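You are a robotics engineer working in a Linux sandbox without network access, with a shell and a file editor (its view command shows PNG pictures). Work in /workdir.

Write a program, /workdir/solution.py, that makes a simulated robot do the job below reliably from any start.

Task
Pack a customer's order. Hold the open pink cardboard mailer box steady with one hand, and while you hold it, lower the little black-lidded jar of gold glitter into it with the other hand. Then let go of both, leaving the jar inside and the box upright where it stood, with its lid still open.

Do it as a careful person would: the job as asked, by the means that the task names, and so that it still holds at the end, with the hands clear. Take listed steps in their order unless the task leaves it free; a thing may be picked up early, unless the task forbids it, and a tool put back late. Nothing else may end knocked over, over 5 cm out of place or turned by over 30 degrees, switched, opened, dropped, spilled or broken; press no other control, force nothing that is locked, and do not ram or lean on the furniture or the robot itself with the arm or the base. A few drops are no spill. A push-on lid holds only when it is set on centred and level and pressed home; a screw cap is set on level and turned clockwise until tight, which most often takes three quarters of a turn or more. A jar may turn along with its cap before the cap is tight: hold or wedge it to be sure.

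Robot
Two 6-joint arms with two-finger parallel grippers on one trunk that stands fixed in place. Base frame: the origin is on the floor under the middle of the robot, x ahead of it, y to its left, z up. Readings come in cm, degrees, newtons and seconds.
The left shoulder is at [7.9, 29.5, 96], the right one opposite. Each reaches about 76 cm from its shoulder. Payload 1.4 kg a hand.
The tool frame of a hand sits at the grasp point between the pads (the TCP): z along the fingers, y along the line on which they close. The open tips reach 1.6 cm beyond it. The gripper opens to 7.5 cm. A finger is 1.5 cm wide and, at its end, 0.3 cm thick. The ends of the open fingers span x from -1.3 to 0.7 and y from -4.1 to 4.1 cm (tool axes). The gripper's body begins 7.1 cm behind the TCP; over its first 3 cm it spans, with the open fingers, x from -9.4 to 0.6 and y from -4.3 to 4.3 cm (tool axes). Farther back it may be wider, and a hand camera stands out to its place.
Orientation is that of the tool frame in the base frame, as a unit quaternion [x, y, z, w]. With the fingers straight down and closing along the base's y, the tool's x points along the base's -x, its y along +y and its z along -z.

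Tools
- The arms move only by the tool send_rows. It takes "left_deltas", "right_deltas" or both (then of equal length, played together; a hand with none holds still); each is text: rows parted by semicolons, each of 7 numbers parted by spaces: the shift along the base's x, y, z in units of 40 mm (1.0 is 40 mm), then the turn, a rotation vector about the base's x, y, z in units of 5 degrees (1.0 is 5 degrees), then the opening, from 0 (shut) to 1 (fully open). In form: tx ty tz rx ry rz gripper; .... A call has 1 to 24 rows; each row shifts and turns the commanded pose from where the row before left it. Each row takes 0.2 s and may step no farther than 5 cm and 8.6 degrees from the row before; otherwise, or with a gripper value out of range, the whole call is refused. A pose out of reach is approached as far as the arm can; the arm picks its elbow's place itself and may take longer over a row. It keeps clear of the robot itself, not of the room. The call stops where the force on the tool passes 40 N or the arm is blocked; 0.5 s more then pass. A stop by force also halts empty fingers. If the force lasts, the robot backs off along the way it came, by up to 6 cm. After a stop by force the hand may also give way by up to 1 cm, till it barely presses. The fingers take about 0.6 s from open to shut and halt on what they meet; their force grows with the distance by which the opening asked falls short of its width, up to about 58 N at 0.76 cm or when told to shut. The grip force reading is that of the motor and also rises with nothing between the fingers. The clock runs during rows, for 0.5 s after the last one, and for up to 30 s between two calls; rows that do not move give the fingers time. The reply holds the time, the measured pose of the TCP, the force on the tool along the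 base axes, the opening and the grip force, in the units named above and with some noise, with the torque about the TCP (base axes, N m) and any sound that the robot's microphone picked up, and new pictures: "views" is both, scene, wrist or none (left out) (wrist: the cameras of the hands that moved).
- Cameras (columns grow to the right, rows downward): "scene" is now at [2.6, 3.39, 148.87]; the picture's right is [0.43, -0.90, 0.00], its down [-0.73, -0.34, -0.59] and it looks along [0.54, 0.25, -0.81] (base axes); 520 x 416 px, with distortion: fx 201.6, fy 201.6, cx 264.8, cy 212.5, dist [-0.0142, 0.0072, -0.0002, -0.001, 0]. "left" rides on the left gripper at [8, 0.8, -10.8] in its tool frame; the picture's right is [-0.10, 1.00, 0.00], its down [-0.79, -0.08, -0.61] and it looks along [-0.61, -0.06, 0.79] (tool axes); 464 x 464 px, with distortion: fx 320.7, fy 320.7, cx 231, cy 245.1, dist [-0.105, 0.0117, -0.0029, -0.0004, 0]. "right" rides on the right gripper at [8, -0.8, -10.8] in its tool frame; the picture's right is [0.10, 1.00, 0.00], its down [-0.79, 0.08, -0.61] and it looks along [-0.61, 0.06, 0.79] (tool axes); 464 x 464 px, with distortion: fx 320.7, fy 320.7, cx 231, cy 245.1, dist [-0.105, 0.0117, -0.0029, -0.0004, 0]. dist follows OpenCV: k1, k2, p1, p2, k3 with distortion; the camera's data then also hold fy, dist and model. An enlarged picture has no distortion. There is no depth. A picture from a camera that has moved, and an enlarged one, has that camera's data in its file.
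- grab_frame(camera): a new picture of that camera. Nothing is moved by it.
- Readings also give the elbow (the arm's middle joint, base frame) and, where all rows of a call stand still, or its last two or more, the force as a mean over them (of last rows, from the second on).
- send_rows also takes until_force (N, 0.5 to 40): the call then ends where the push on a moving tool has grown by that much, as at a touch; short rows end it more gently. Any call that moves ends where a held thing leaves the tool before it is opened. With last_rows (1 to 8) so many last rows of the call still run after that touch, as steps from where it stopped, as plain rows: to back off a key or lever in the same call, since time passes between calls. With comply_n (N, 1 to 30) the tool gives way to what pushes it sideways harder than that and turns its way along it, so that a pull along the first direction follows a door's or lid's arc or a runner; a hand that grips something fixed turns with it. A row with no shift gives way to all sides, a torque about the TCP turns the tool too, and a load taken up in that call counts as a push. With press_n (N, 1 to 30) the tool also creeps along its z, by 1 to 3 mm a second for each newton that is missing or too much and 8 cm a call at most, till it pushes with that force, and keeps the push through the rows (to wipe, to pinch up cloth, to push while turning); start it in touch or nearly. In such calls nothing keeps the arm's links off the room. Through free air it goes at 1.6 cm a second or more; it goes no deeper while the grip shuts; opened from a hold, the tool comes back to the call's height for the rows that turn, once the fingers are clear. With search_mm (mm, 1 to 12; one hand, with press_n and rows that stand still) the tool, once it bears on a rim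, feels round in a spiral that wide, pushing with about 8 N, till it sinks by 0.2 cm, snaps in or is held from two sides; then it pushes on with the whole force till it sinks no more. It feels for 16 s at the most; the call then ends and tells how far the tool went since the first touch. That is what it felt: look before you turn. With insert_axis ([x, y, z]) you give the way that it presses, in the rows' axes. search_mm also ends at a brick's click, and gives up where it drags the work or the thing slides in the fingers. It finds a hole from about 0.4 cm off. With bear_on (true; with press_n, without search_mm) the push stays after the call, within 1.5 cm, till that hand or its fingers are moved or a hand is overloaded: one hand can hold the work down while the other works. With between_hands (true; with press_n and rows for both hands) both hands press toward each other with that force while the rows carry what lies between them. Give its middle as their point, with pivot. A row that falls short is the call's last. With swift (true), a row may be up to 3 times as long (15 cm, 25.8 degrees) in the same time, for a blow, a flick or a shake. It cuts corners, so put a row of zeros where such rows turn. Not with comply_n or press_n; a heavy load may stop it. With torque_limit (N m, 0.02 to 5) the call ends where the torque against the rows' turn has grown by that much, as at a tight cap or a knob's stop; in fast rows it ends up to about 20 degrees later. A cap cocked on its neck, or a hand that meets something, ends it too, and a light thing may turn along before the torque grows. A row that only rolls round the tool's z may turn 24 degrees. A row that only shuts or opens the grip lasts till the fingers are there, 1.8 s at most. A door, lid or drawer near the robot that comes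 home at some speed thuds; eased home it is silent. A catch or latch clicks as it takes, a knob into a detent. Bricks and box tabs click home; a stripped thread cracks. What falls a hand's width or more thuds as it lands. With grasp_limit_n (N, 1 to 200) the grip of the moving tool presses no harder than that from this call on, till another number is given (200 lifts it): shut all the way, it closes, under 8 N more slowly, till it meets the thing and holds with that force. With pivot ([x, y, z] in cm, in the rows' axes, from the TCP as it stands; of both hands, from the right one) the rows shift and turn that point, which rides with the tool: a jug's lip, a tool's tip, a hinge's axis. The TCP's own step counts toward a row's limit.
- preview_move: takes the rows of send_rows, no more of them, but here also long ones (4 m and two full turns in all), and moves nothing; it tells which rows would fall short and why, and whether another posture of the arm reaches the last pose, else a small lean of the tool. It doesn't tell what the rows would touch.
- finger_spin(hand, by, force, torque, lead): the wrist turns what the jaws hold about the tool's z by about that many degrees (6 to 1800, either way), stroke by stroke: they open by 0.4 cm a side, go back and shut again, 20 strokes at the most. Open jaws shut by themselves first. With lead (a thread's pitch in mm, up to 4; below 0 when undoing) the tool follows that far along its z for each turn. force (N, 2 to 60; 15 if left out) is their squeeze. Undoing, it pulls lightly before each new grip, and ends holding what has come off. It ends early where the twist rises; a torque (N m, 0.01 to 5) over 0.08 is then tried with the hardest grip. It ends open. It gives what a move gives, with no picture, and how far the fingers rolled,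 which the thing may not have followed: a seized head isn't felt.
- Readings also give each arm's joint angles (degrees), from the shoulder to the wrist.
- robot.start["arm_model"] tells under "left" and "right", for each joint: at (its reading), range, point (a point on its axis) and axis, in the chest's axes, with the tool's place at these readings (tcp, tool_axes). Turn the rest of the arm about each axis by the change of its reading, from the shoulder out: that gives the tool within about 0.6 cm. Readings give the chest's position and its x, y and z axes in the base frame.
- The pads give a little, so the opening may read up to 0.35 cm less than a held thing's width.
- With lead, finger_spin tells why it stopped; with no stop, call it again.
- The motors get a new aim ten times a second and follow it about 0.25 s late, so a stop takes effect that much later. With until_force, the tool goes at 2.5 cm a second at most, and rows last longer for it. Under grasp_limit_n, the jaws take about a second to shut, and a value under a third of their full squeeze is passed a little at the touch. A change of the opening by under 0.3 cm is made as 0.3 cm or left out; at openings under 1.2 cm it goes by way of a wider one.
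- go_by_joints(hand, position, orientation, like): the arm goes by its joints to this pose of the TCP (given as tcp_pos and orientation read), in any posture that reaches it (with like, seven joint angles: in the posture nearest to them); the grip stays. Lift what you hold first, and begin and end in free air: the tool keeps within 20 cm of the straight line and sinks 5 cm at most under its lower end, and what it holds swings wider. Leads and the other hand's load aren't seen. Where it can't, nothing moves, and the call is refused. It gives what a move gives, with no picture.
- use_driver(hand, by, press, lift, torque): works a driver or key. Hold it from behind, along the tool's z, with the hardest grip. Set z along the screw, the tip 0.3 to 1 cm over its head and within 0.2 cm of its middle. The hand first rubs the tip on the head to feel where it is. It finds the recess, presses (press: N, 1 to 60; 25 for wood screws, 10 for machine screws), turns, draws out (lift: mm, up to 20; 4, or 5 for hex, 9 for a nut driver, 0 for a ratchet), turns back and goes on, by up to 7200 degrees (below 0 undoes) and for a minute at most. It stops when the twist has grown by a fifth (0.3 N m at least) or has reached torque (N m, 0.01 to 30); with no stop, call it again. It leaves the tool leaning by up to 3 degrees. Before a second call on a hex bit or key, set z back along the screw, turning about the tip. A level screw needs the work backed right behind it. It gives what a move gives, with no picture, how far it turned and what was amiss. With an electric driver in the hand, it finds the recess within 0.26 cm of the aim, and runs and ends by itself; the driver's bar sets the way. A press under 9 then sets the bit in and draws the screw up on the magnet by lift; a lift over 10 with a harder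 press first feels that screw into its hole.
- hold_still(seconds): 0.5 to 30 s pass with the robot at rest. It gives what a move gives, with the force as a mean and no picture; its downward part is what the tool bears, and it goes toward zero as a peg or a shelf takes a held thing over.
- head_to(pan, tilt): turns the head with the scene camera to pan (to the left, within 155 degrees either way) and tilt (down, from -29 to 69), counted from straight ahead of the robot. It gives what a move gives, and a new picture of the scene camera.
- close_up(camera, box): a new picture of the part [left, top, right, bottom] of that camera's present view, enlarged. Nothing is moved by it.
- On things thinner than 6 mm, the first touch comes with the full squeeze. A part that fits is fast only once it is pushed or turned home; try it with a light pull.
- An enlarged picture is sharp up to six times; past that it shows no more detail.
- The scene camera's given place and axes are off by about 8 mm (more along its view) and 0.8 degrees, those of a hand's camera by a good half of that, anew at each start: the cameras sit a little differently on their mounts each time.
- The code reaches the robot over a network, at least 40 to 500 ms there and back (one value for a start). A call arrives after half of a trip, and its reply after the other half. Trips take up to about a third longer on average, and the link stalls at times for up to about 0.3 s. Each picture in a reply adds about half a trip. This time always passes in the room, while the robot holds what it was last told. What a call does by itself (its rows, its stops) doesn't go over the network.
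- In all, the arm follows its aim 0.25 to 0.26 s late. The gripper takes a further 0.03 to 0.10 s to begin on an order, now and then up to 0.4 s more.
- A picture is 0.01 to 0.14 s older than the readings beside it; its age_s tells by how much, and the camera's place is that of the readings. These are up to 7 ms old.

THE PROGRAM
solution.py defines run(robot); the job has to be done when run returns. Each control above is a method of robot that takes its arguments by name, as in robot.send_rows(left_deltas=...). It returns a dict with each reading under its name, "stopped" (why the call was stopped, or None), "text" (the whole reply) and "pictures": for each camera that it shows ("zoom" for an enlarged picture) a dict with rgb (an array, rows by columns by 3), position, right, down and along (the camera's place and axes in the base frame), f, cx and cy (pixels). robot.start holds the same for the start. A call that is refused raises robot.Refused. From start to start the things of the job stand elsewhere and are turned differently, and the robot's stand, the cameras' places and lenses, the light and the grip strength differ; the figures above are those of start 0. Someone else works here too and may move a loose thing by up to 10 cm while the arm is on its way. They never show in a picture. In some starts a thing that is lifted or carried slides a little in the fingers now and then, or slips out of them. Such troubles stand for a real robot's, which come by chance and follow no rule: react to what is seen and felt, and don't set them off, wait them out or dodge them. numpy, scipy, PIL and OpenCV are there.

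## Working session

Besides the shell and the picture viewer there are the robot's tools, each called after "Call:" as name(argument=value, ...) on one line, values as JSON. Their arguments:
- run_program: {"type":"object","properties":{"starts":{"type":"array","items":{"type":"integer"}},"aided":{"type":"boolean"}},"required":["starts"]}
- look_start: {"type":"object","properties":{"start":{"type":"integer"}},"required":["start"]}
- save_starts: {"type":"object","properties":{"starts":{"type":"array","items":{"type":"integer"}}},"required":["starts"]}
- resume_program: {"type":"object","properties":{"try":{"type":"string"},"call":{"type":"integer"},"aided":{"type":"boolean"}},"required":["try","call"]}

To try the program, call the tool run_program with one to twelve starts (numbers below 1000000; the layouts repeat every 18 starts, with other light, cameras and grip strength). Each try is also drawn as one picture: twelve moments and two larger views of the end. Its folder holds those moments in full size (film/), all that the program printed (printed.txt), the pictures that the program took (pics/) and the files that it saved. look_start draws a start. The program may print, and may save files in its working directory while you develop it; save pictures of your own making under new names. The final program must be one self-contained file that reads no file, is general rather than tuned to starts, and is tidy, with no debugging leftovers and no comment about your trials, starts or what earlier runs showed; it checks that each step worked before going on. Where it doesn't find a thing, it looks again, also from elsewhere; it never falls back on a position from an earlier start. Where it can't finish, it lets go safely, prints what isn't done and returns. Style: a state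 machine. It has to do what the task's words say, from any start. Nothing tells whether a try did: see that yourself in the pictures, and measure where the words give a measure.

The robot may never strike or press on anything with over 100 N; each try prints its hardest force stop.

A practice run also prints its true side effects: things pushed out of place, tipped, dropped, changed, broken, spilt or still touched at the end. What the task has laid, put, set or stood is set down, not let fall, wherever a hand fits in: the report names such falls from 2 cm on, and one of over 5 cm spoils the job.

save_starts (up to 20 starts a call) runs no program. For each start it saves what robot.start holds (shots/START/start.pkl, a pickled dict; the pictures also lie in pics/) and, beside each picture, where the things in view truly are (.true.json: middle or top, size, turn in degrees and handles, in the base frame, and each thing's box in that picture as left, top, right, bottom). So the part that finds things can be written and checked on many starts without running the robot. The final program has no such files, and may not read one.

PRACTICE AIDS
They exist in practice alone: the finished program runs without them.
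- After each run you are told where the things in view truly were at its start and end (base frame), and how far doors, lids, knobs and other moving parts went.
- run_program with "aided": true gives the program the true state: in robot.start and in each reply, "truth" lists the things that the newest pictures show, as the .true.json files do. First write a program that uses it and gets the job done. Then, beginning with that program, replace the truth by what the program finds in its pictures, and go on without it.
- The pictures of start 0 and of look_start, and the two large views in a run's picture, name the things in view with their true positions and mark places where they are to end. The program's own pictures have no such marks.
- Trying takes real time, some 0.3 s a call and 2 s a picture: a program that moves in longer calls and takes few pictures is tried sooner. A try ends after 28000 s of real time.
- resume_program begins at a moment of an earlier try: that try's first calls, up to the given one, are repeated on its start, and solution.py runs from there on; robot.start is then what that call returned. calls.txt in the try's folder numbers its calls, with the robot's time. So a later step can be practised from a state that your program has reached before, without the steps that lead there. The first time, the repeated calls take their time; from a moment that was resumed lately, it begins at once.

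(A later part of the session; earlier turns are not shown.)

```bash
cd /workdir && cat build.sh && wc -l src/* && cat src/a_geom.py src/b_shapes.py src/c_vision.py
```

```text
#!/bin/bash
cd /workdir; cat src/[a-f]_*.py > solution.py
if [ -n "$2" ]; then echo "FAULT = '$2'" >> solution.py; cat src/y_fault.py >> solution.py; fi
if [ "$1" = debug ]; then cat src/z_debug.py >> solution.py; fi
python3 -m py_compile solution.py && wc -l solution.py
  188 src/a_geom.py
   53 src/b_shapes.py
  266 src/c_vision.py
  292 src/d_plan.py
  145 src/e_robot.py
  434 src/f_job.py
   29 src/y_fault.py
   74 src/z_debug.py
 1481 total
from collections import namedtuple
from contextlib import contextmanager, suppress
from enum import Enum, auto

import cv2
import numpy as np
from scipy import ndimage
from scipy.spatial.transform import Rotation

UP = np.array([0.0, 0.0, 1.0])


# ---------------------------------------------------------------- geometry

def unit(v):
    v = np.asarray(v, float)
    return v / (np.linalg.norm(v, axis=-1, keepdims=True) + 1e-12)


def turn(rotvec_deg):
    """Rotation matrix of a rotation vector in degrees."""
    return Rotation.from_rotvec(np.asarray(rotvec_deg, float), degrees=True).as_matrix()


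def turn_of(matrix):
    """Rotation vector in degrees of a rotation matrix."""
    return Rotation.from_matrix(matrix).as_rotvec(degrees=True)


def wrap(deg):
    return (deg + 180.0) % 360.0 - 180.0


class Pose:
    """A rigid frame: origin p (cm) and axes R (columns)."""

    def __init__(self, p, R):
        self.p = np.asarray(p, float)
        self.R = np.asarray(R, float)

    def __matmul__(self, other):
        return Pose(self.p + self.R @ other.p, self.R @ other.R)

    def inverse(self):
        return Pose(-self.R.T @ self.p, self.R.T)

    def apply(self, points):
        return np.asarray(points, float) @ self.R.T + self.p

    def local(self, points):
        return (np.asarray(points, float) - self.p) @ self.R

    def shifted(self, shift):
        return Pose(self.p + np.asarray(shift, float), self.R)

    def toward(self, other, share):
        return Pose(self.p + share * (other.p - self.p),
                    turn(share * turn_of(other.R @ self.R.T)) @ self.R)

    def gap(self, other):
        """Distance (cm) and angle (degrees) to another pose."""
        return np.linalg.norm(other.p - self.p), np.linalg.norm(turn_of(other.R @ self.R.T))

    @property
    def yaw(self):
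        return np.degrees(np.arctan2(self.R[1, 0], self.R[0, 0]))


def laid_flat(pose, height):
    return Pose([*pose.p[:2], height], turn([0, 0, pose.yaw]))


def tool_axes(heading, lean, roll=0.0):
    """The fingers point by `lean` degrees from straight down toward `heading`; the hand camera is on
    the other side. The hand is then tipped to the right of that heading by `roll` degrees."""
    h, t, r = (np.radians(angle)[..., None] for angle in np.broadcast_arrays(heading, lean, roll))
    ahead = np.cos(h) * [1, 0, 0] + np.sin(h) * [0, 1, 0]
    y = np.cos(r) * np.cross(UP, ahead) + np.sin(r) * UP
    z = np.sin(t) * ahead - np.cos(t) * np.cross(ahead, y)
    return np.stack([np.cross(y, z), y, z], -1)


class Arm:
    """Closed-form inverse kinematics of one arm, built from the robot's arm model."""

    def __init__(self, model, chest):
        used = [0, 1, 3, 4, 5, 6]
        self.at = np.array(model["at"], float)[used]
        self.range = np.array(model["range"], float)[used]
        point = chest.apply(np.array(model["point"], float)[used])
        axis = unit(np.array(model["axis"], float)[used] @ chest.R.T)
        tool = Pose(chest.apply(model["tcp"]), chest.R @ np.array(model["tool_axes"], float).T)
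        wrist = point[4] + axis[4] * np.dot(point[5] - point[4], axis[4])
        self.base, self.height = point[0], point[1, 2]
        self.wrist_in_tool = tool.local(wrist)
        out = unit((wrist - self.base) * [1, 1, 0])
        side = np.cross(UP, out)
        self.offset = np.dot(point[1] - self.base, out)
        self.links = np.linalg.norm([point[2] - point[1], point[3] - point[2], wrist - point[3]], axis=1)
        _, _, raw = self._raw(tool.p, tool.R)
        across = np.cross(side, unit(wrist - point[3]))
        signs = [axis[0] @ UP, axis[1] @ side, axis[2] @ side, axis[3] @ side,
                 -axis[4] @ across, axis[5] @ tool.R[:, 2]]
        self.sign = np.sign(signs)
        self.zero = raw

    def _raw(self, p, R):
        """Joint places, spare stretch (cm) and geometric joint angles for tool poses."""
        wrist = p + R @ self.wrist_in_tool
        out = unit((wrist - self.base) * [1, 1, 0])
        side = np.cross(UP, out)
        x, z = R[..., 0], R[..., 2]
        swing = np.sum(z * side, -1)
        along = unit(z - swing[..., None] * side)
        pitch_joint = wrist - self.links[2] * along
        r = np.sum((pitch_joint - self.base) * out, -1) - self.offset
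        h = pitch_joint[..., 2] - self.height
        a, b, d = self.links[0], self.links[1], np.hypot(r, h)
        bend = np.arccos(np.clip((d * d - a * a - b * b) / (2 * a * b), -1, 1))
        upper = np.arctan2(r, h) - np.arctan2(b * np.sin(bend), a + b * np.cos(bend))
        last = np.arctan2(np.sum(along * out, -1), along[..., 2])
        across = np.cross(side, along)
        roll = np.arctan2(np.sum(x * np.cross(z, across), -1), np.sum(x * across, -1))
        angles = np.stack([np.arctan2(out[..., 1], out[..., 0]), upper, bend, last - upper - bend,
                           np.arcsin(np.clip(swing, -1, 1)), roll], -1)
        shoulder = self.base * [1, 1, 0] + self.offset * out + self.height * UP
        elbow = shoulder + a * (np.sin(upper)[..., None] * out + np.cos(upper)[..., None] * UP)
        return np.stack([shoulder, elbow, pitch_joint, wrist], -2), a + b - d, np.degrees(angles)

    def solve(self, p, R):
        """Joint places, and about how many cm the tool has left to the arm's limits."""
        joints, spare, raw = self._raw(np.asarray(p, float), R)
        q = self.at + self.sign * wrap(raw - self.zero)
        degrees_left = np.minimum(q - self.range[:, 0], self.range[:, 1] - q).min(-1)
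        return joints, np.minimum(degrees_left / 3, 1.5 * (spare - 0.5))


def chest_of(reading):
    return Pose(reading["chest position"], np.array(reading["chest axes"], float).T)


def tool_of(reading, hand):
    return Pose(reading[hand + "_tcp_pos"], Rotation.from_quat(reading[hand + "_orientation"]).as_matrix())


class View:
    """A picture with its camera."""

    def __init__(self, picture):
        self.rgb = np.asarray(picture["rgb"])
        axes = np.column_stack([picture["right"], picture["down"], picture["along"]])
        self.pose = Pose(picture["position"], Rotation.from_matrix(axes).as_matrix())
        self.f = np.array([picture["f"], picture.get("fy", picture["f"])], float)
        self.centre = np.array([picture["cx"], picture["cy"]], float)
        self.dist = np.array(picture.get("dist", np.zeros(5)), float)
        self.size = np.array(self.rgb.shape[1::-1])

    def _distort(self, xy):
        k1, k2, p1, p2, k3 = self.dist
        x, y = xy[..., 0], xy[..., 1]
        r2 = np.minimum(x * x + y * y, 4.0)
        gain = 1 + r2 * (k1 + r2 * (k2 + r2 * k3))
        return np.stack([x * gain + 2 * p1 * x * y + p2 * (r2 + 2 * x * x),
                         y * gain + p1 * (r2 + 2 * y * y) + 2 * p2 * x * y], -1)

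    def pixels(self, in_camera):
        """Pixels of points given in the camera's frame."""
        xy = in_camera[..., :2] / np.maximum(in_camera[..., 2:], 0.5)
        return self._distort(xy) * self.f + self.centre

    def project(self, points):
        return self.pixels(self.pose.local(points))

    def rays(self, pixels):
        """Directions in the camera's frame (z = 1) through pixels."""
        aim = (np.asarray(pixels, float) - self.centre) / self.f
        xy = aim.copy()
        for _ in range(10):
            xy += aim - self._distort(xy)
        return np.concatenate([xy, np.ones_like(xy[..., :1])], -1)

    def on_level(self, pixels, z):
        """Where the rays through pixels meet the level plane at height z."""
        rays = self.rays(pixels) @ self.pose.R.T
        return self.pose.p + rays * ((z - self.pose.p[2]) / np.minimum(rays[..., 2:], -1e-3))

    def inside(self, pixels, border=0):
        return np.all((pixels >= border) & (pixels <= self.size - 1 - border), -1)


# ---------------------------------------------------------------- shapes (cm)

TABLE_Z = 76.0
BOX_DEPTH, BOX_WIDTH = 5.47, 8.0        # from the box's middle
BOX_RIM, BOX_FLOOR, BOX_WALL = 3.9, 0.35, 0.28
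LID_OPEN, LID_TOP, FLOOR_PLATE = 115.0, 15.0, 4
JAR_RADIUS, JAR_HEIGHT, CAP_RADIUS = 2.1, 3.5, 2.05
FULL_OPENING = 7.5
FINGER_PAD = np.array([[-2.8, 0, -1.55], [-1.7, 0, 0.1], [-0.28, 0, 1.62], [0.7, 0, 1.62], [0.75, 0, -2.5]])
CAMERA_IN_TOOL = np.array([8.0, 0.0, -10.8])
LINK_RADII = (4.6, 4.8, 4.2, 4.2, 4.5, 5.0)


def box_plates(lid_angle=LID_OPEN):
    """The box as rectangles: four walls, floor, lid, tuck flap and tab. Its frame lies in the
    middle of its underside, with x toward the front wall and y along the hinge."""
    a = np.radians(lid_angle)
    along, inward = np.array([np.cos(a), 0, np.sin(a)]), np.array([np.sin(a), 0, -np.cos(a)])
    hinge = np.array([-5.44, 0.0, 4.0])

    def strip(start, end, half):
        side = np.array([0.0, half, 0.0])
        return [start - side, start + side, end + side, end - side]

    floor = np.array([[1, 1, 0], [-1, 1, 0], [-1, -1, 0], [1, -1, 0]]) * [BOX_DEPTH, BOX_WIDTH, 0]
    walls = [[p, q, q + BOX_RIM * UP, p + BOX_RIM * UP] for p, q in zip(floor, np.roll(floor, -1, 0))]
    return np.array(walls + [floor, strip(hinge, hinge + 11.1 * along, 7.91),
                             strip(hinge + 10.8 * along, hinge + 10.8 * along + 2.1 * inward, 7.59),
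                             strip(hinge + 10.8 * along, hinge + 12.3 * along, 1.66)])


def hand_spheres(opening):
    """Spheres (x, y, z, radius; tool frame) that cover a hand: fingers, slide, motor, camera."""
    spheres = []
    for z, back, thickness in ((1.3, -0.7, 0.5), (0.2, -1.9, 0.7), (-1.0, -3.0, 0.9), (-2.4, -4.3, 1.4),
                               (-4.0, -6.0, 2.0), (-5.8, -9.1, 2.5)):
        r = thickness / 2
        count = int(np.ceil((0.8 - back - thickness) / (1.0 + r))) + 1
        spheres += [(x, side * (opening / 2 + r), z, r)
                    for x in np.linspace(back + r, 0.8 - r, count) for side in (-1, 1)]
    spheres += [(x, y, -7.5, 1.3) for x in np.linspace(-8.1, -0.4, 4) for y in (-3.3, -1.1, 1.1, 3.3)]
    spheres += [(-4.4, 0, z, 3.0) for z in (-10.0, -12.2, -14.4, -16.6)] + [(-7.8, 0, -9.8, 1.8)]
    spheres += [(x, 0, -12.1, 0.9) for x in (0.0, 2.0, 4.0, 6.0)] + [(9.1, 0, -11.9, 1.9)]
    return np.array(spheres)


def jar_spheres():
    """Spheres that cover an upright jar, from its foot."""
    a = np.radians(np.arange(0, 360, 45))
    return np.array([((JAR_RADIUS - 0.5) * np.cos(t), (JAR_RADIUS - 0.5) * np.sin(t), z, 0.6)
                     for t in a for z in (0.55, JAR_HEIGHT - 0.55)])


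# ---------------------------------------------------------------- vision

def sample(image, pixels):
    return ndimage.map_coordinates(image, [pixels[..., 1], pixels[..., 0]], order=1, mode="nearest")


def along_lines(corners, count):
    """Evenly spread points, and their directions, on the lines between successive corners."""
    a, b = np.asarray(corners[:-1], float), np.asarray(corners[1:], float)
    share = (np.arange(count) + 0.5)[None, :, None] / count
    return (a[:, None] + share * (b - a)[:, None]).reshape(-1, 3), np.repeat(unit(b - a), count, 0)


def normals_in(view, points, directions):
    """Pixels of points on edges, and the edges' normals in the picture."""
    pixels = view.project(points)
    return pixels, unit(view.project(points + 0.05 * directions) - pixels)[:, ::-1] * [1, -1]


class Colours:
    """Colour maps of a view that depend little on the light."""

    def __init__(self, view):
        logs = np.log(cv2.GaussianBlur(view.rgb.astype(np.float32), (0, 0), 0.8) + 8)
        self.light = logs.mean(2)
        self.warmth = logs[..., 0] - logs[..., 2]
        self.pinkness = logs[..., 0] + logs[..., 2] - 2 * logs[..., 1]
        pink = (self.pinkness > 0.25) & (self.warmth > -0.05) & (self.warmth < 0.6)
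        self.pink = cv2.morphologyEx(pink.astype(np.uint8), cv2.MORPH_OPEN, np.ones((2, 2), np.uint8)) > 0
        # Dark grey may be a hand in front of the box, so only the rest tells where the box is not.
        bright = self.light > np.percentile(self.light, 90) - 0.4
        self.not_box = (self.pinkness < 0.16) & ((self.warmth > 0.25) | bright)

    def disregard(self, view, centres, radii):
        """Takes what these spheres cover as telling nothing about where the box ends."""
        covered = np.zeros(self.light.shape, np.uint8)
        for centre, radius in zip(view.pose.local(centres), radii):
            if centre[2] > radius + 1 and np.abs(centre[:2]).max() < 1.3 * centre[2]:
                cv2.circle(covered, tuple(int(value) for value in view.pixels(centre)),
                           int(view.f[0] * radius / centre[2]), 1, -1)
        self.not_box &= covered == 0


def camera_offset(view, opening):
    """How far a hand camera sits from its given place, found from the outline of the fingers.
    The view's pose is in the tool frame. Returns the offset and the outline's contrast."""
    light = Colours(view).light
    points, outward = [], []
    for side in (-1, 1):
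        corners = np.array([*FINGER_PAD[:4], [0.7, 0.27, 1.6], [0.75, 0.68, -1.2], [0.7, 1.5, -3.2]])
        p, directions = along_lines((corners + [0, opening / 2, 0]) * [1, side, 1], 6)
        points.append(p)
        outward.append(side * normals_in(view, p, directions)[1])
    points, outward = np.vstack(points), np.vstack(outward)
    best, contrast = np.zeros(3), 0.0
    for reach, count, probe in ((2.0, 21, 4.0), (0.3, 11, 2.0), (0.09, 7, 1.2)):
        steps = np.linspace(-reach, reach, count)
        offsets = best + np.stack(np.meshgrid(steps / 2, steps / 2, steps), -1).reshape(-1, 3) @ view.pose.R.T
        pixels = view.project(points[None] - offsets[:, None])
        rise = sample(light, pixels + probe * outward) - sample(light, pixels - probe * outward)
        score = np.tanh(rise / 0.4).mean(1)
        best, contrast = offsets[score.argmax()], score.max()
    return best, contrast


def nudged(pose, step, pivot):
    """The pose shifted by step[:3] and turned about the pivot by step[3:6]."""
    R = turn(step[3:6])
    return Pose(pivot + R @ (pose.p - pivot) + step[:3], R @ pose.R)


def box_silhouette(view, pose, lid_angle=LID_OPEN):
    mask = np.zeros(view.rgb.shape[:2], np.uint8)
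    plates = box_plates(lid_angle)
    share = np.arange(6)[None, None, :, None] / 6
    rims = (plates[:, :, None] + share * (np.roll(plates, -1, 1) - plates)[:, :, None]).reshape(len(plates), -1, 3)
    for rim in np.round(view.project(pose.apply(rims)) * 8).astype(np.int32):
        cv2.fillPoly(mask, [rim], 1, shift=3)
    return cv2.morphologyEx(mask, cv2.MORPH_CLOSE, np.ones((3, 3), np.uint8))


def box_overlap(colours, silhouette):
    """How well a silhouette agrees with the pink in a picture, from 0 to 1."""
    inside = silhouette > 0
    labels, _ = ndimage.label(colours.pink)
    touched = np.isin(labels, np.unique(labels[inside & colours.pink]))
    shared = np.count_nonzero(inside & colours.pink)
    return shared / (np.count_nonzero(touched) + np.count_nonzero(inside & colours.not_box) + 30.0)


def box_edge_points(lid_angle):
    edges = [along_lines(np.vstack([plate, plate[:1]]), count)
             for plate, count in zip(box_plates(lid_angle), (20, 20, 20, 20, 1, 20, 8, 3))]
    return np.vstack([e[0] for e in edges]), np.vstack([e[1] for e in edges])


def match_box_outline(view, colours, pose, lid_angle, reach):
    """Pairs the model's outline with the nearest borders of pink within `reach` pixels."""
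    points, directions = box_edge_points(lid_angle)
    pixels, normals = normals_in(view, pose.apply(points), directions @ pose.R.T)
    mask = box_silhouette(view, pose, lid_angle).astype(np.float32)
    drop = sample(mask, pixels - 1.8 * normals) - sample(mask, pixels + 1.8 * normals)
    index = np.flatnonzero((np.abs(drop) > 0.9) & view.inside(pixels, 5)
                           & (view.pose.local(pose.apply(points))[:, 2] > 3))
    pixels, normals = pixels[index], normals[index] * np.sign(drop[index])[:, None]
    steps = np.arange(-reach - 4, reach + 4.1, 0.5)
    lines = pixels[:, None] + steps[None, :, None] * normals[:, None]
    pinkness, clear = sample(colours.pinkness, lines), sample(colours.not_box.astype(np.float32), lines)
    here, beyond, middle = pinkness[:, 8:-8], pinkness[:, 9:-7], (pinkness[:, :-16] + pinkness[:, 16:]) / 2
    border = ((pinkness[:, :-16] > 0.24) & (clear[:, 16:] > 0.5) & (here >= middle) & (beyond < middle)
              & view.inside(lines[:, 16:]))
    offsets = np.where(border, steps[8:-8] + 0.5 * (here - middle) / np.maximum(here - beyond, 1e-4), np.inf)
    offsets = offsets[np.arange(len(index)), np.abs(offsets).argmin(1)] if len(index) else np.zeros(0)
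    found = np.isfinite(offsets)
    return index[found], pixels[found] + offsets[found, None] * normals[found], normals[found]


def robust_step(misses, state, spread, scale):
    """One Gauss-Newton step on pixel misses, drawn toward a zero state with the given spread.
    Returns the new state and its covariance."""
    miss = misses(state)
    slopes = np.stack([(misses(state + 0.01 * e) - miss) / 0.01 for e in np.eye(len(state))], 1)
    weight = 1 / (scale ** 2 + miss ** 2) / 4
    information = slopes.T @ (slopes * weight[:, None]) + np.diag(1 / spread ** 2)
    step = np.linalg.solve(information, slopes.T @ (weight * miss) + state / spread ** 2)
    return state - step, np.linalg.inv(information)


class BoxFit:
    """The box's pose in a view, from a guess. `spread` is how far the guess may be off:
    shifts (3), turns about the pivot (3) and the lid's angle."""

    def __init__(self, view, colours, guess, lid_angle, pivot, spread):
        spread, state = np.asarray(spread, float), np.zeros(7)
        for reach in (60, 45, 32, 22, 15, 10, 7, 5, 4, 3):
            index, targets, normals = match_box_outline(view, colours, nudged(guess, state, pivot),
                                                        lid_angle + state[6], reach)
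            points = box_edge_points(lid_angle)[0][index]
            swing = box_edge_points(lid_angle + 1.0)[0][index] - points

            def misses(s):
                seen = view.project(nudged(guess, s, pivot).apply(points + s[6] * swing))
                return np.sum((seen - targets) * normals, 1)

            for _ in range(3):
                state, covariance = robust_step(misses, state, spread, reach / 5)
        self.pose, self.lid_angle = nudged(guess, state, pivot), lid_angle + state[6]
        self.edges = int(np.sum(np.abs(misses(state)) < 1.5))
        self.doubt = float(np.sqrt(np.trace(covariance[:3, :3])))
        self.overlap = box_overlap(colours, box_silhouette(view, self.pose, self.lid_angle))
        self.good = self.overlap > 0.82 and self.edges + 8 > 0.6 * len(index)


def pink_places(view, table):
    """Places on the table with a patch of pink of about the box's size, best first."""
    count, _, stats, centres = cv2.connectedComponentsWithStats(Colours(view).pink.astype(np.uint8))
    places = []
    for stat, centre in zip(stats[1:], centres[1:]):
        place = view.on_level(centre, table + 4)
        area = stat[cv2.CC_STAT_AREA] * (view.pose.local(place)[2] / view.f[0]) ** 2
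        if 50 < area < 600 and np.linalg.norm(place[:2]) < 90:
            places.append((abs(np.log(area / 250)), place))
    return [place for _, place in sorted(places, key=lambda entry: entry[0])]


def find_box(view, place):
    """Fits the box, turned any way, to the pink patch near a place in an enlarged scene view."""
    colours = Colours(view)
    labels, count = ndimage.label(colours.pink)
    if not count:
        return None
    rows, columns = np.nonzero(labels == 1 + np.bincount(labels.ravel())[1:].argmax())
    middle, table = np.array([columns.mean(), rows.mean()]), place[2] - 4
    guesses = []
    for yaw in range(-180, 180, 10):
        pose = Pose([*place[:2], table], turn([0, 0, yaw]))
        for _ in range(2):
            m = cv2.moments(box_silhouette(view, pose), True)
            drawn = np.array([m["m10"], m["m01"]]) / max(m["m00"], 1)
            pose = pose.shifted(view.on_level(middle, place[2]) - view.on_level(drawn, place[2]))
        mask = box_silhouette(view, pose) > 0
        guesses.append((np.sum(mask & colours.pink) / np.sum(mask | colours.pink), pose))
    guesses.sort(key=lambda entry: -entry[0])
    fits = [BoxFit(view, colours, pose, LID_OPEN, pose.p, [3, 3, 2, 0.6, 0.6, 15, 2]) for _, pose in guesses[:5]]
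    return max(fits, key=lambda fit: fit.overlap)


def cap_places(view, centre, reach, table):
    """Places on the table, near a centre, that look like a small dark round cap; best first."""
    light = Colours(view).light
    steps = np.arange(-reach, reach + 0.01, 0.5)
    grid = np.stack(np.meshgrid(centre[0] + steps, centre[1] + steps, [table + JAR_HEIGHT], indexing="ij"), -1)[:, :, 0]
    toward = unit((view.pose.p - grid) * [1, 1, 0])
    across = np.cross(UP, toward)

    def ring(radius, angles, drop=0.0):
        return np.stack([sample(light, view.project(
            grid + radius * (np.cos(a) * toward + np.sin(a) * across) - drop * UP)) for a in np.radians(angles)])

    cap = np.sort(np.concatenate([ring(0, [0]), ring(1.5, range(0, 360, 45))]), 0)[-2]
    around = np.concatenate([ring(2.9, range(90, 271, 30)), ring(JAR_RADIUS, (-40, 0, 40), 2.6)])
    score = np.where(view.inside(view.project(grid), 4), np.sort(around, 0)[2:5].mean(0) - cap, 0)
    peaks = (score == ndimage.maximum_filter(score, 9)) & (score > 0.35)
    order = np.argsort(-score[peaks])
    return list(grid[peaks][order] - JAR_HEIGHT * UP)


class JarFit:
    """The foot of the upright jar in a view, from the outline of its black cap."""

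    def __init__(self, view, guess, height_spread):
        colours = Colours(view)
        spread, state = np.array([2.0, 2.0, height_spread]), np.zeros(3)
        toward = unit((view.pose.p - guess) * [1, 1, 0])
        across = np.cross(UP, toward)
        distance = np.linalg.norm((view.pose.p - guess)[:2])
        size = JAR_RADIUS * view.f[0] / np.linalg.norm(view.pose.p - guess)
        graze = np.arccos(min(JAR_RADIUS / max(distance, 1e-3), 1.0))
        angles = np.linspace(graze, 2 * np.pi - graze, 25)[:, None]
        rim = CAP_RADIUS * (np.cos(angles) * toward + np.sin(angles) * across) + JAR_HEIGHT * UP
        flank = np.outer([0.2, 0.45, 0.7], UP)
        points, directions = along_lines(np.vstack([rim[0] - flank[::-1], rim, rim[-1] - flank]), 2)
        unlike_cap = colours.light + colours.pinkness + colours.warmth / 2
        for share in (0.45, 0.3, 0.15, 0.08):
            pixels, normals = normals_in(view, guess + state + points, directions)
            middle = view.project(guess + state + (JAR_HEIGHT - 0.4) * UP)
            normals *= np.sign(np.sum(normals * (pixels - middle), 1))[:, None]
            reach = max(share * size, 2.5)
            steps = np.arange(-reach - 1.5, reach + 1.6, 0.25)
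            level = sample(unlike_cap, pixels[:, None] + steps[None, :, None] * normals[:, None])
            rise = level[:, 12:] - level[:, :-12]
            found = rise.max(1) > 0.2
            targets = pixels + steps[6:-6][rise.argmax(1), None] * normals

            def misses(s):
                return np.sum((view.project(guess + s + points) - targets) * normals, 1)[found]

            for _ in range(3):
                state, covariance = robust_step(misses, state, spread, reach / 5)
        self.foot = guess + state
        self.share = float(np.sum(np.abs(misses(state)) < 1.2)) / len(points)
        self.doubt = float(np.sqrt(np.trace(covariance)))
        a, h = (g.reshape(-1, 1) for g in np.meshgrid(np.radians(np.arange(-70, 71, 5)), np.arange(0.3, 2.6, 0.1)))
        body = view.project(self.foot + JAR_RADIUS * (np.cos(a) * toward + np.sin(a) * across) + h * UP)
        top = view.project(self.foot + 0.6 * (rim - JAR_HEIGHT * UP) + JAR_HEIGHT * UP)
        self.darkness = float(np.percentile(sample(colours.light, body), 85) - np.median(sample(colours.light, top)))
        self.gold = float(np.percentile(sample(colours.warmth, body), 95) - np.median(sample(colours.warmth, top)))
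        self.capped = self.share > 0.55 and self.darkness > 0.25
        self.good = self.capped and self.darkness > 0.4 and self.gold > 0.15


def jar_drift(before, after):
    """How far the jar between a hand's fingers has moved against that hand from one view of its camera
    to another: the distance and its downward part. None if the jar is not found again."""
    foot = before.tool.p + to_jar_foot(stance_of(before.tool))
    outline = before.project(foot + jar_spheres()[:, :3])
    corner = np.maximum(outline.min(0), 0).astype(int)
    (left, top), (right, bottom) = corner, outline.max(0).astype(int)
    old, new = (light - cv2.GaussianBlur(light, (0, 0), 6) for light in (Colours(before).light, Colours(after).light))
    _, likeness, _, found = cv2.minMaxLoc(cv2.matchTemplate(new, old[top:bottom, left:right], cv2.TM_CCOEFF_NORMED))
    down = before.project(foot + UP) - before.project(foot + 2 * UP)
    shift = (found - corner) / np.linalg.norm(down)
    distance, sunk = np.linalg.norm(shift), shift @ unit(down)
    return (distance, max(sunk, 0.0)) if likeness > 0.55 and distance < min(sunk + 1.0, LONGEST_SLIDE) else None
```

```bash
cd /workdir && cat src/d_plan.py src/e_robot.py
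```

```text
# ---------------------------------------------------------------- planning
# A stance is (x, y, z, heading, lean, roll) of a tool; arrays of stances are checked all at once.

HOLD_HEIGHT, HOLD_OPENING, HOLD_HOVER = 3.5, 5.6, 4.0
GRIP_HEIGHT, JAR_AHEAD, RELEASE_OPENING = 2.7, 0.4, 5.3
CARRY_LIFT, CLEAR_LIFT, LONGEST_SLIDE = 5.6, 3.7, 3.0
HEADINGS, LEANS, ROLLS = np.arange(-180, 180, 10), np.arange(-30, 56, 5), (0, 7, 14, 21)
TRUNK_RADIUS, SHOULDER_Y = 13.0, 30.0
BEST_SIGHT = 21.0                       # degrees off the fingers, where a hand's camera sees past them
LEAST_GAP, WORST_COST = 0.15, 3.0

Plan = namedtuple("Plan", "cost hold pick place")


def axes_of(stances):
    return tool_axes(stances[..., 3], stances[..., 4], stances[..., 5])


def stance_pose(stance):
    return Pose(stance[:3], axes_of(stance))


def stance_of(pose):
    y, z = pose.R[:, 1], pose.R[:, 2]
    heading = np.arctan2(-y[0], y[1])
    ahead = np.array([np.cos(heading), np.sin(heading), 0])
    lean = np.arctan2(z @ ahead, -z @ np.cross(ahead, y))
    return np.array([*pose.p, *np.degrees([heading, lean, np.arcsin(y[2])])])


def withdrawn(stances, up, back=0.0):
    """Stances moved upward, and backward along the fingers."""
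    stances = np.array(stances, float)
    stances[..., :3] += up * UP - back * axes_of(stances)[..., 2]
    return stances


def to_jar_foot(stances):
    """From the tool to the foot of the jar that it holds in the middle of its pads."""
    return JAR_AHEAD * tool_axes(stances[..., 3], 90.0)[..., 2] - GRIP_HEIGHT * UP


def combinations(*values):
    return np.stack(np.meshgrid(*values, indexing="ij"), -1).reshape(-1, len(values)).astype(float)


def risk(gap):
    return np.exp(-np.maximum(gap, -20.0) / 0.6)


class Body(namedtuple("Body", "centres as_read radii margin")):
    """Spheres round an arm for each of several stances: where they truly are, and where the
    robot reads them. It is by the latter that the robot keeps its arms apart."""

    def part(self, index, stride=1):
        return Body(self.centres[index, ::stride], self.as_read[index, ::stride], self.radii[::stride], self.margin[index])

    def room_to(self, other):
        """The room to the other arm, which counts for less than that to a thing at rest."""
        gap = np.inf
        for mine, theirs in ((self.centres, other.centres[0]), (self.as_read, other.as_read[0])):
            a, b = (mine - theirs[0]).reshape(-1, 3), theirs - theirs[0]
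            distance = np.sqrt(np.maximum((a * a).sum(1)[:, None] + (b * b).sum(1) - 2 * a @ b.T, 0))
            gap = np.minimum(gap, ((distance - other.radii).min(1).reshape(mine.shape[:2]) - self.radii).min(1))
        return (gap - 0.9) / 1.1


class Limb:
    """An arm with its hand, how far the hand truly is from where it is read, and the stances
    that have failed it."""

    def __init__(self, arm):
        self.arm, self.shift, self.twist, self.failed = arm, np.zeros(3), np.eye(3), []

    def reach(self, stances):
        return self.arm.solve(stances[:, :3] - self.shift, axes_of(stances) @ self.twist.T)

    def body(self, stances, opening, with_jar=False):
        stances = np.atleast_2d(stances)
        p, R = stances[:, None, :3], axes_of(stances)
        joints, margin = self.reach(stances)
        shoulder, elbow, pitch_joint, wrist = (joints + self.shift).transpose(1, 0, 2)
        motor = np.cross(unit(wrist - pitch_joint), np.cross(UP, unit((wrist - shoulder) * [1, 1, 0])))
        links = [wrist + 4.5 * motor, pitch_joint + 2 * motor]
        links += [pitch_joint + share * (elbow - pitch_joint) for share in (0.15, 0.35, 0.55, 0.75)]
        hand, jar = hand_spheres(opening), jar_spheres()[:None if with_jar else 0]
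        rest = np.concatenate([np.stack(links, 1), p + to_jar_foot(stances)[:, None] + jar[:, :3]], 1)
        true, as_read = (np.concatenate([p + hand[:, :3] @ axes.transpose(0, 2, 1), rest], 1) for axes in (R, R @ self.twist.T))
        padding = np.minimum(0.025 * np.linalg.norm(hand[:, :3], axis=1), 0.4)
        radii = np.concatenate([hand[:, 3] + padding, LINK_RADII, jar[:, 3]])
        return Body(np.float32(true), np.float32(as_read - self.shift), np.float32(radii), margin)

    def distrust(self, stances):
        """An added cost for stances like those that have failed."""
        cost = np.zeros(len(stances))
        for failed in self.failed:
            cost += 0.7 * np.exp(-np.sum((wrap(stances - failed) / [2.5, 2.5, 2.5, 20, 12, 12]) ** 2, 1))
        return cost


class World:
    """Where the box and the jar's foot are."""

    def __init__(self, box, lid_angle, jar):
        self.box, self.lid_angle, self.jar = box, lid_angle, jar

    @property
    def table(self):
        return self.box.p[2]

    def gap_to_box(self, body):
        least = np.inf
        for plate in np.float32(self.box.apply(np.delete(box_plates(self.lid_angle), FLOOR_PLATE, 0))):
            sides = plate[[1, 3]] - plate[0]
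            axes = np.float32(unit([*sides, np.cross(*sides)]))
            half = np.float32([*np.linalg.norm(sides, axis=1) / 2, 0.1])
            beyond = np.maximum(np.abs((body.centres - plate.mean(0)) @ axes.T) - half, 0)
            least = np.minimum(least, np.einsum("knj,knj->kn", beyond, beyond))
        return (np.sqrt(least) - body.radii).min(1)

    def gap_to_jar(self, body):
        offset = body.centres - self.jar
        return (np.hypot(np.maximum(np.hypot(offset[..., 0], offset[..., 1]) - JAR_RADIUS, 0),
                         np.maximum(offset[..., 2] - JAR_HEIGHT, 0)) - body.radii).min(1)

    def gap(self, body, other=None, mind_jar=True):
        """The room (cm) that each stance of a body has to things, to the robot and to its joint limits."""
        bulky = body.radii > 1.2
        x, y, z = body.centres[:, bulky].transpose(2, 0, 1)
        beside = np.maximum(np.abs(y) - np.where(z < self.table + 28, SHOULDER_Y, 0), 0)
        gaps = [self.gap_to_box(body), body.margin, (z - body.radii[bulky]).min(1) - self.table,
                (np.hypot(x, beside) - body.radii[bulky]).min(1) - TRUNK_RADIUS]
        if mind_jar and self.jar is not None:
            gaps.append(self.gap_to_jar(body))
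        if other is not None:
            gaps.append(body.room_to(other))
        return np.min(gaps, 0)

    def inside_box(self, foot):
        x, y, z = self.box.local(foot)
        return abs(x) < BOX_DEPTH and abs(y) < BOX_WIDTH and z < 2.0

    def floor_at(self, foot):
        return self.table + BOX_FLOOR * self.inside_box(foot)


def ranked(world, limb, stances, extra, opening, approach, other=None, mind_jar=False, with_jar=False):
    """Those stances that are free all along their approach (pairs of up and back), and their
    costs; cheapest first."""
    gap = limb.reach(stances)[1]
    for up, back in approach:
        free = gap > LEAST_GAP
        stances, extra = stances[free], extra[free]
        body = limb.body(withdrawn(stances, up, back), opening, with_jar)
        gap = np.minimum(gap[free], world.gap(body, other, mind_jar))
    cost = np.where(gap > LEAST_GAP, risk(gap) + extra + 0.02 * (stances[:, 4] / 40) ** 2 + limb.distrust(stances), np.inf)
    order = np.argsort(cost)[:np.isfinite(cost).sum()]
    return stances[order], cost[order]


def corner_spots(stances):
    """Where in the box's frame these stances pinch a front corner without shifting it: the inner
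    finger wedges between the two walls and the outer one meets the corner's edge."""
    mirror, corner, diagonal = np.sign(stances[:, :2]), np.array([BOX_DEPTH, BOX_WIDTH]), unit([1, 1])
    pad = along_lines(FINGER_PAD, 12)[0] @ axes_of(stances).transpose(0, 2, 1)
    sunk = pad[..., 2:] + stances[:, None, 2:3] < BOX_RIM
    inner = corner - BOX_WALL - np.where(sunk, pad[..., :2] * mirror[:, None], -np.inf).max(1)
    return (inner + np.outer((corner - inner) @ diagonal / 2, diagonal)) * mirror


def box_holds(world, limb):
    """Ways to pinch the box: by the front wall, by a side wall or square across a front corner.
    A hand that is short of reach may tip toward the box's middle, but not away, which would tilt it."""
    depth, width = BOX_DEPTH - BOX_WALL / 2, BOX_WIDTH - BOX_WALL / 2
    front = combinations([depth], np.linspace(-6, 6, 11), [HOLD_HEIGHT], [-90, 90], LEANS, ROLLS)
    flanks = combinations(np.linspace(-3.6, 3.6, 9), [-width, width], [HOLD_HEIGHT], [0, 180], LEANS, ROLLS)
    corners = combinations([depth], [-width, width], [HOLD_HEIGHT], [-45, 135], LEANS, ROLLS)
    corners[:, 3] *= np.sign(corners[:, 1])
    stances = np.vstack([front, flanks, corners])
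    at_corner, roll = np.arange(len(stances)) >= len(front) + len(flanks), stances[:, 5].copy()
    stances[:, 2] += 1.2 * np.sin(np.radians(roll))
    stances[:, 5] *= np.sign(np.sum(tool_axes(stances[:, 3], 0)[:, :2, 1] * stances[:, :2], 1))
    stances[at_corner, :2] = corner_spots(stances[at_corner])
    stances[:, :3], stances[:, 3] = world.box.apply(stances[:, :3]), wrap(stances[:, 3] + world.box.yaw)
    extra = at_corner * (0.17 + 0.4 * (stances[:, 4] < 30)) + 0.015 * roll
    return ranked(world, limb, stances, extra, HOLD_OPENING, [(0, 0), (2, 0), (HOLD_HOVER, 0), (HOLD_HOVER, 4)], mind_jar=True)


def jar_picks(world, limb, other):
    stances = combinations(*world.jar[:, None], HEADINGS, LEANS, [0])
    stances[:, :3] -= to_jar_foot(stances)
    return ranked(world, limb, stances, np.zeros(len(stances)), FULL_OPENING,
                  [(0, 0), (CARRY_LIFT, 0), (CARRY_LIFT, 4)], other)


def jar_places(world, limb, lean_costs):
    """Ways to set the jar down in the box, with a lean that it can also be picked with."""
    along = np.array([1.4, 2.6, 3.3, 4.0, 4.6])
    stances = combinations([-2, -1, 0, 1, 2], [*-along, 0, *along], [BOX_FLOOR + GRIP_HEIGHT], HEADINGS, list(lean_costs), [0])
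    stances[:, :3] = world.box.apply(stances[:, :3])
    extra = np.array([lean_costs[lean] for lean in stances[:, 4]])
    return ranked(world, limb, stances, extra, RELEASE_OPENING, [(0, 0), (CARRY_LIFT / 2, 0), (CARRY_LIFT, 0)], with_jar=True)


def plan_job(world, holder, packer, hold=None, bound=WORST_COST):
    """The hold, pick and place that leave the most room, or None. A given hold is kept."""
    holds, hold_costs = box_holds(world, holder) if hold is None else ([hold], [0.0])
    picks, pick_costs = jar_picks(world, packer, None if hold is None else holder.body(hold, 1.0))
    if not len(holds) or not len(picks):
        return None
    lean_costs = {lean: pick_costs[picks[:, 4] == lean].min() for lean in np.unique(picks[:, 4])}
    places, place_costs = jar_places(world, packer, lean_costs)
    low, high = (packer.body(withdrawn(places, up), RELEASE_OPENING, True) for up in (0, CARRY_LIFT + 0.5))
    picking = packer.body(picks, FULL_OPENING)
    best = None
    for hold, hold_cost in zip(holds, hold_costs):
        held = holder.body(hold, 1.0)
        index = np.flatnonzero(hold_cost + place_costs < bound)
        room = np.full(len(index), np.inf)
        for body, stride in ((low, 12), (low, 3), (low, 1), (high, 1)):
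            room = np.minimum(room, body.part(index, stride).room_to(held))
            cost = hold_cost + place_costs[index] + risk(room)
            hopeful = (cost < bound) & (room > 0)
            index, room, cost = index[hopeful], room[hopeful], cost[hopeful]
        if len(index):
            place = places[index[cost.argmin()]]
            same = np.flatnonzero(picks[:, 4] == place[4])
            total = (cost.min() + pick_costs[same] - lean_costs[place[4]] + risk(picking.part(same).room_to(held))
                     + 0.02 * np.abs(wrap(picks[same, 3] - place[3])) / 90)
            if total.min() < bound:
                best = Plan(total.min(), hold, picks[same[total.argmin()]], place)
                bound = best.cost
    return best


def plan_route(world, limb, start, goal, opening, other, with_jar=False):
    """Stances that lead from start to goal with room to spare, and the least gap on the way.
    With the jar in hand, the lean stays as it is and the way stays low."""
    random = np.random.default_rng(0)
    weights = np.array([1, 1, 1, 0.2, 0.2, 0.2])
    share = np.linspace(0, 1, 9)[1:, None]

    def judge(corners):
        steps = np.diff(corners, axis=1)
        stances = (corners[:, :-1, None] + share * steps[:, :, None]).reshape(-1, 6)
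        gap = world.gap(limb.body(stances, opening, with_jar), other, not with_jar).reshape(len(corners), 3, -1)
        length = np.linalg.norm(steps * weights, axis=2)
        height = stances[:, 2].reshape(gap.shape)
        unease = 0.3 * np.abs(height - goal[2]) if with_jar else np.exp((world.table + 8 - height) / 4)
        cost = ((1 + unease + 10 * np.exp(-np.maximum(gap, -30) / 1.2)).mean(2) * length).sum(1)
        return cost + 100 * risk(gap.min((1, 2))), gap.min((1, 2)), stances.reshape(len(corners), -1, 6)

    ends = [np.r_[goal[:3], start[3] + wrap(goal[3] - start[3]) + extra, goal[4:]] for extra in (0, -360, 360)]
    corners = np.array([np.linspace(start, end, 4) for end in ends])
    cost, gap, routes = judge(corners)
    for spread in (8, 12, 6, 3, 8, 2):
        if gap[cost.argmin()] > (1.4 if with_jar else 2.5):
            break
        noise = random.normal(size=(48, 4, 6)) + random.normal(size=(48, 1, 6))
        noise *= 0.7 * spread * np.array([0, 1, 1, 0])[:, None] * ([1, 1, 0.2, 3, 0, 0] if with_jar else [1, 1, 0.6, 3, 2, 0])
        noise[0] = 0
        corners = corners[cost.argmin()] + noise
        cost, gap, routes = judge(corners)
    return routes[cost.argmin()], gap[cost.argmin()]


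def viewpoint(world, limb, stance, target, opening, other):
    """A roomy stance behind and above another, from which the hand's camera sees a target well."""
    offsets = combinations([4, 7, 10, 13], [3, 6, 9, 12], [-20, -10, 0, 8], [-15, 0, 15])
    stances = np.array([withdrawn(stance + [0, 0, 0, swing, tilt, 0], up, back) for up, back, tilt, swing in offsets])
    seen = np.einsum("ki,kij->kj", target - stances[:, :3], axes_of(stances)) - CAMERA_IN_TOOL
    off_best = np.degrees(np.arctan2(-seen[:, 0], seen[:, 2])) - BEST_SIGHT
    cost = (off_best / 10) ** 2 + np.abs(offsets - [6, 9, 0, 0]) @ [0.04, 0.04, 0.015, 0.02]
    body = limb.body(stances, opening)
    return stances[np.argmin(cost - np.minimum(world.gap(body._replace(margin=2 * body.margin), other), 3.5))]


def lookout(world, limb, target, other):
    """The best stance above the height of the box's lid from which the hand's camera sees a target
    past that lid, after its cost."""
    heading, lean, distance = combinations(HEADINGS, LEANS, [28, 33, 38, 43]).T
    sight = tool_axes(heading, lean + BEST_SIGHT)[..., 2]
    camera = target - distance[:, None] * sight
    stances = np.column_stack([camera - tool_axes(heading, lean) @ CAMERA_IN_TOOL, heading, lean, 0 * lean])
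    line = Body(target - np.arange(3, 18, 2)[:, None] * sight[:, None], None, 0.0, None)
    room = np.minimum(world.gap(limb.body(stances, FULL_OPENING), other), stances[:, 2] - world.table - LID_TOP)
    askew = np.abs(wrap(heading - np.degrees(np.arctan2(*(target - limb.arm.base)[1::-1]))))
    cost = (0.03 * distance + 0.005 * askew + 0.01 * np.abs(lean - 20)
            - 2 * np.minimum(room, 3.0) - np.minimum(world.gap_to_box(line), 2.5))
    return cost.min(), stances[cost.argmin()]


# ---------------------------------------------------------------- robot

FAST, STEADY, SLOW, CREEP = 3.0, 1.6, 0.8, 0.3      # cm a row
TURN_PER_CM = 2.4                                   # degrees that count as one cm of a row
ROWS_A_CALL = 24


class Trouble(Exception):
    """A step did not work."""


class Rig:
    """The robot with its latest readings."""

    def __init__(self, robot):
        self.robot, self.reading = robot, robot.start
        self.left, self.right = Hand(self, "left"), Hand(self, "right")

    def rest(self):
        self.reading = self.robot.hold_still(seconds=1.0)

    def head_view(self, pan, tilt):
        self.reading = self.robot.head_to(pan=pan, tilt=tilt)
        return View(self.reading["pictures"]["scene"])

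    def enlarged(self, view, place, reach):
        """An enlarged scene view of what lies within reach (cm) of a place."""
        half = np.minimum(reach * view.f[0] / view.pose.local(place)[2] * np.array([1.25, 1.0]), view.size / 2)
        middle = np.clip(view.project(place), half, view.size - half)
        box = [int(value) for value in (*(middle - half), *(middle + half))]
        return View(self.robot.close_up(camera="scene", box=box)["pictures"]["zoom"])


class Hand(Limb):
    """A hand that moves to true poses, and learns from its camera where it truly is."""

    def __init__(self, rig, name):
        start = rig.robot.start
        super().__init__(Arm(start["arm_model"][name], chest_of(start)))
        self.rig, self.name, self.opening = rig, name, start[name + "_grip_width"]
        self.mount = tool_of(start, name).inverse() @ View(start["pictures"][name]).pose
        self.camera_shift, self.camera_contrast = np.zeros(3), 0.0

    def corrected(self, read):
        return Pose(read.p + self.shift, read.R @ self.twist)

    @property
    def pose(self):
        return self.corrected(tool_of(self.rig.reading, self.name))

    @property
    def stance(self):
        return stance_of(self.pose)

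    @property
    def width(self):
        return self.rig.reading[self.name + "_grip_width"]

    def present_body(self):
        return self.body(self.stance, self.width)

    @contextmanager
    def trying(self, stance):
        """Notes the stance as one that failed, should there be trouble."""
        try:
            yield
        except Trouble:
            self.failed.append(stance)
            raise

    def rows_through(self, poses, pace):
        """Evenly paced rows from the present pose through the given ones."""
        poses = [self.pose, *poses]
        gaps = np.array([a.gap(b) for a, b in zip(poses, poses[1:])])
        marks = np.r_[0, np.cumsum(np.maximum(gaps[:, 0], gaps[:, 1] / TURN_PER_CM) + 1e-6)]
        stops = np.interp(np.linspace(0, marks[-1], int(marks[-1] / pace) + 2), marks, np.arange(len(poses)))
        legs = np.minimum(stops.astype(int), len(poses) - 2)
        path = [poses[leg].toward(poses[leg + 1], stop - leg) for leg, stop in zip(legs, stops)]
        return [[*(b.p - a.p) / 4, *turn_of(b.R @ a.R.T) / 5, self.still()[6]]
                for a, b in zip(path, path[1:])]

    def still(self):
        return [0, 0, 0, 0, 0, 0, min(self.opening / FULL_OPENING, 1.0)]

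    def rows_down(self, depth):
        count = max(round(abs(depth) / CREEP), 1)
        return [[0, 0, -depth / count / 4, *self.still()[3:]]] * count + [self.still()]

    def send(self, rows, **options):
        """Plays rows, as far as the arm reaches; tells whether nothing stopped them."""
        for first in range(0, len(rows), ROWS_A_CALL):
            text = "; ".join(" ".join(f"{value:.4f}" for value in row) for row in rows[first:first + ROWS_A_CALL])
            self.rig.reading = self.rig.robot.send_rows(**{self.name + "_deltas": text}, **options)
            if self.rig.reading["stopped"] or "out of reach" in self.rig.reading["text"]:
                break
        return not self.rig.reading["stopped"]

    def follow(self, stances, pace):
        """Moves through the stances and comes to rest; tells whether that is near the last one."""
        poses = [stance_pose(stance) for stance in stances]
        if not self.send(self.rows_through(poses, pace) + [self.still()] * 2):
            raise Trouble(f"the {self.name} hand was stopped: {self.rig.reading['stopped']}")
        distance, angle = self.pose.gap(poses[-1])
        return distance < 3.5 and angle < 10.0

    def settle(self, stance, across=0.25, height=0.3):
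        """Takes out what the soft joints leave of the way to a stance. Returns the distance left."""
        for _ in range(3):
            miss, angle = stance[:3] - self.pose.p, self.pose.gap(stance_pose(stance))[1]
            if np.linalg.norm(miss[:2]) < across and abs(miss[2]) < height and angle < 1.5:
                break
            self.follow([stance], SLOW)
        return np.linalg.norm(stance[:3] - self.pose.p)

    def sink_to_touch(self, lowest):
        """Sinks in small steps until the hand no longer follows them; tells whether that came about."""
        while self.pose.p[2] > lowest:
            before = self.pose.p[2]
            if not self.send(self.rows_down(2 * CREEP)) or before - self.pose.p[2] < 0.2:
                return True
        return False

    def grip(self, opening, **options):
        self.opening = opening
        self.send([self.still()], **options)

    def view(self, picture=None):
        """A picture of the hand's camera, placed as truly as is known."""
        view = View(picture or self.rig.robot.grab_frame(camera=self.name)["pictures"][self.name])
        view.tool = self.corrected(view.pose @ self.mount.inverse())
        if self.width > FULL_OPENING - 0.2:
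            view.pose = self.mount
            shift, contrast = camera_offset(view, FULL_OPENING)
            if contrast > max(self.camera_contrast, 0.5):
                self.camera_shift, self.camera_contrast = shift, contrast
        view.pose = view.tool @ self.mount.shifted(self.camera_shift)
        return view

    def learn(self, view, error):
        """Takes in that what the view shows truly lies at `error` times where it seemed."""
        true = error @ view.tool
        self.shift = self.shift + true.p - view.tool.p
        self.twist = self.twist @ view.tool.R.T @ true.R
```

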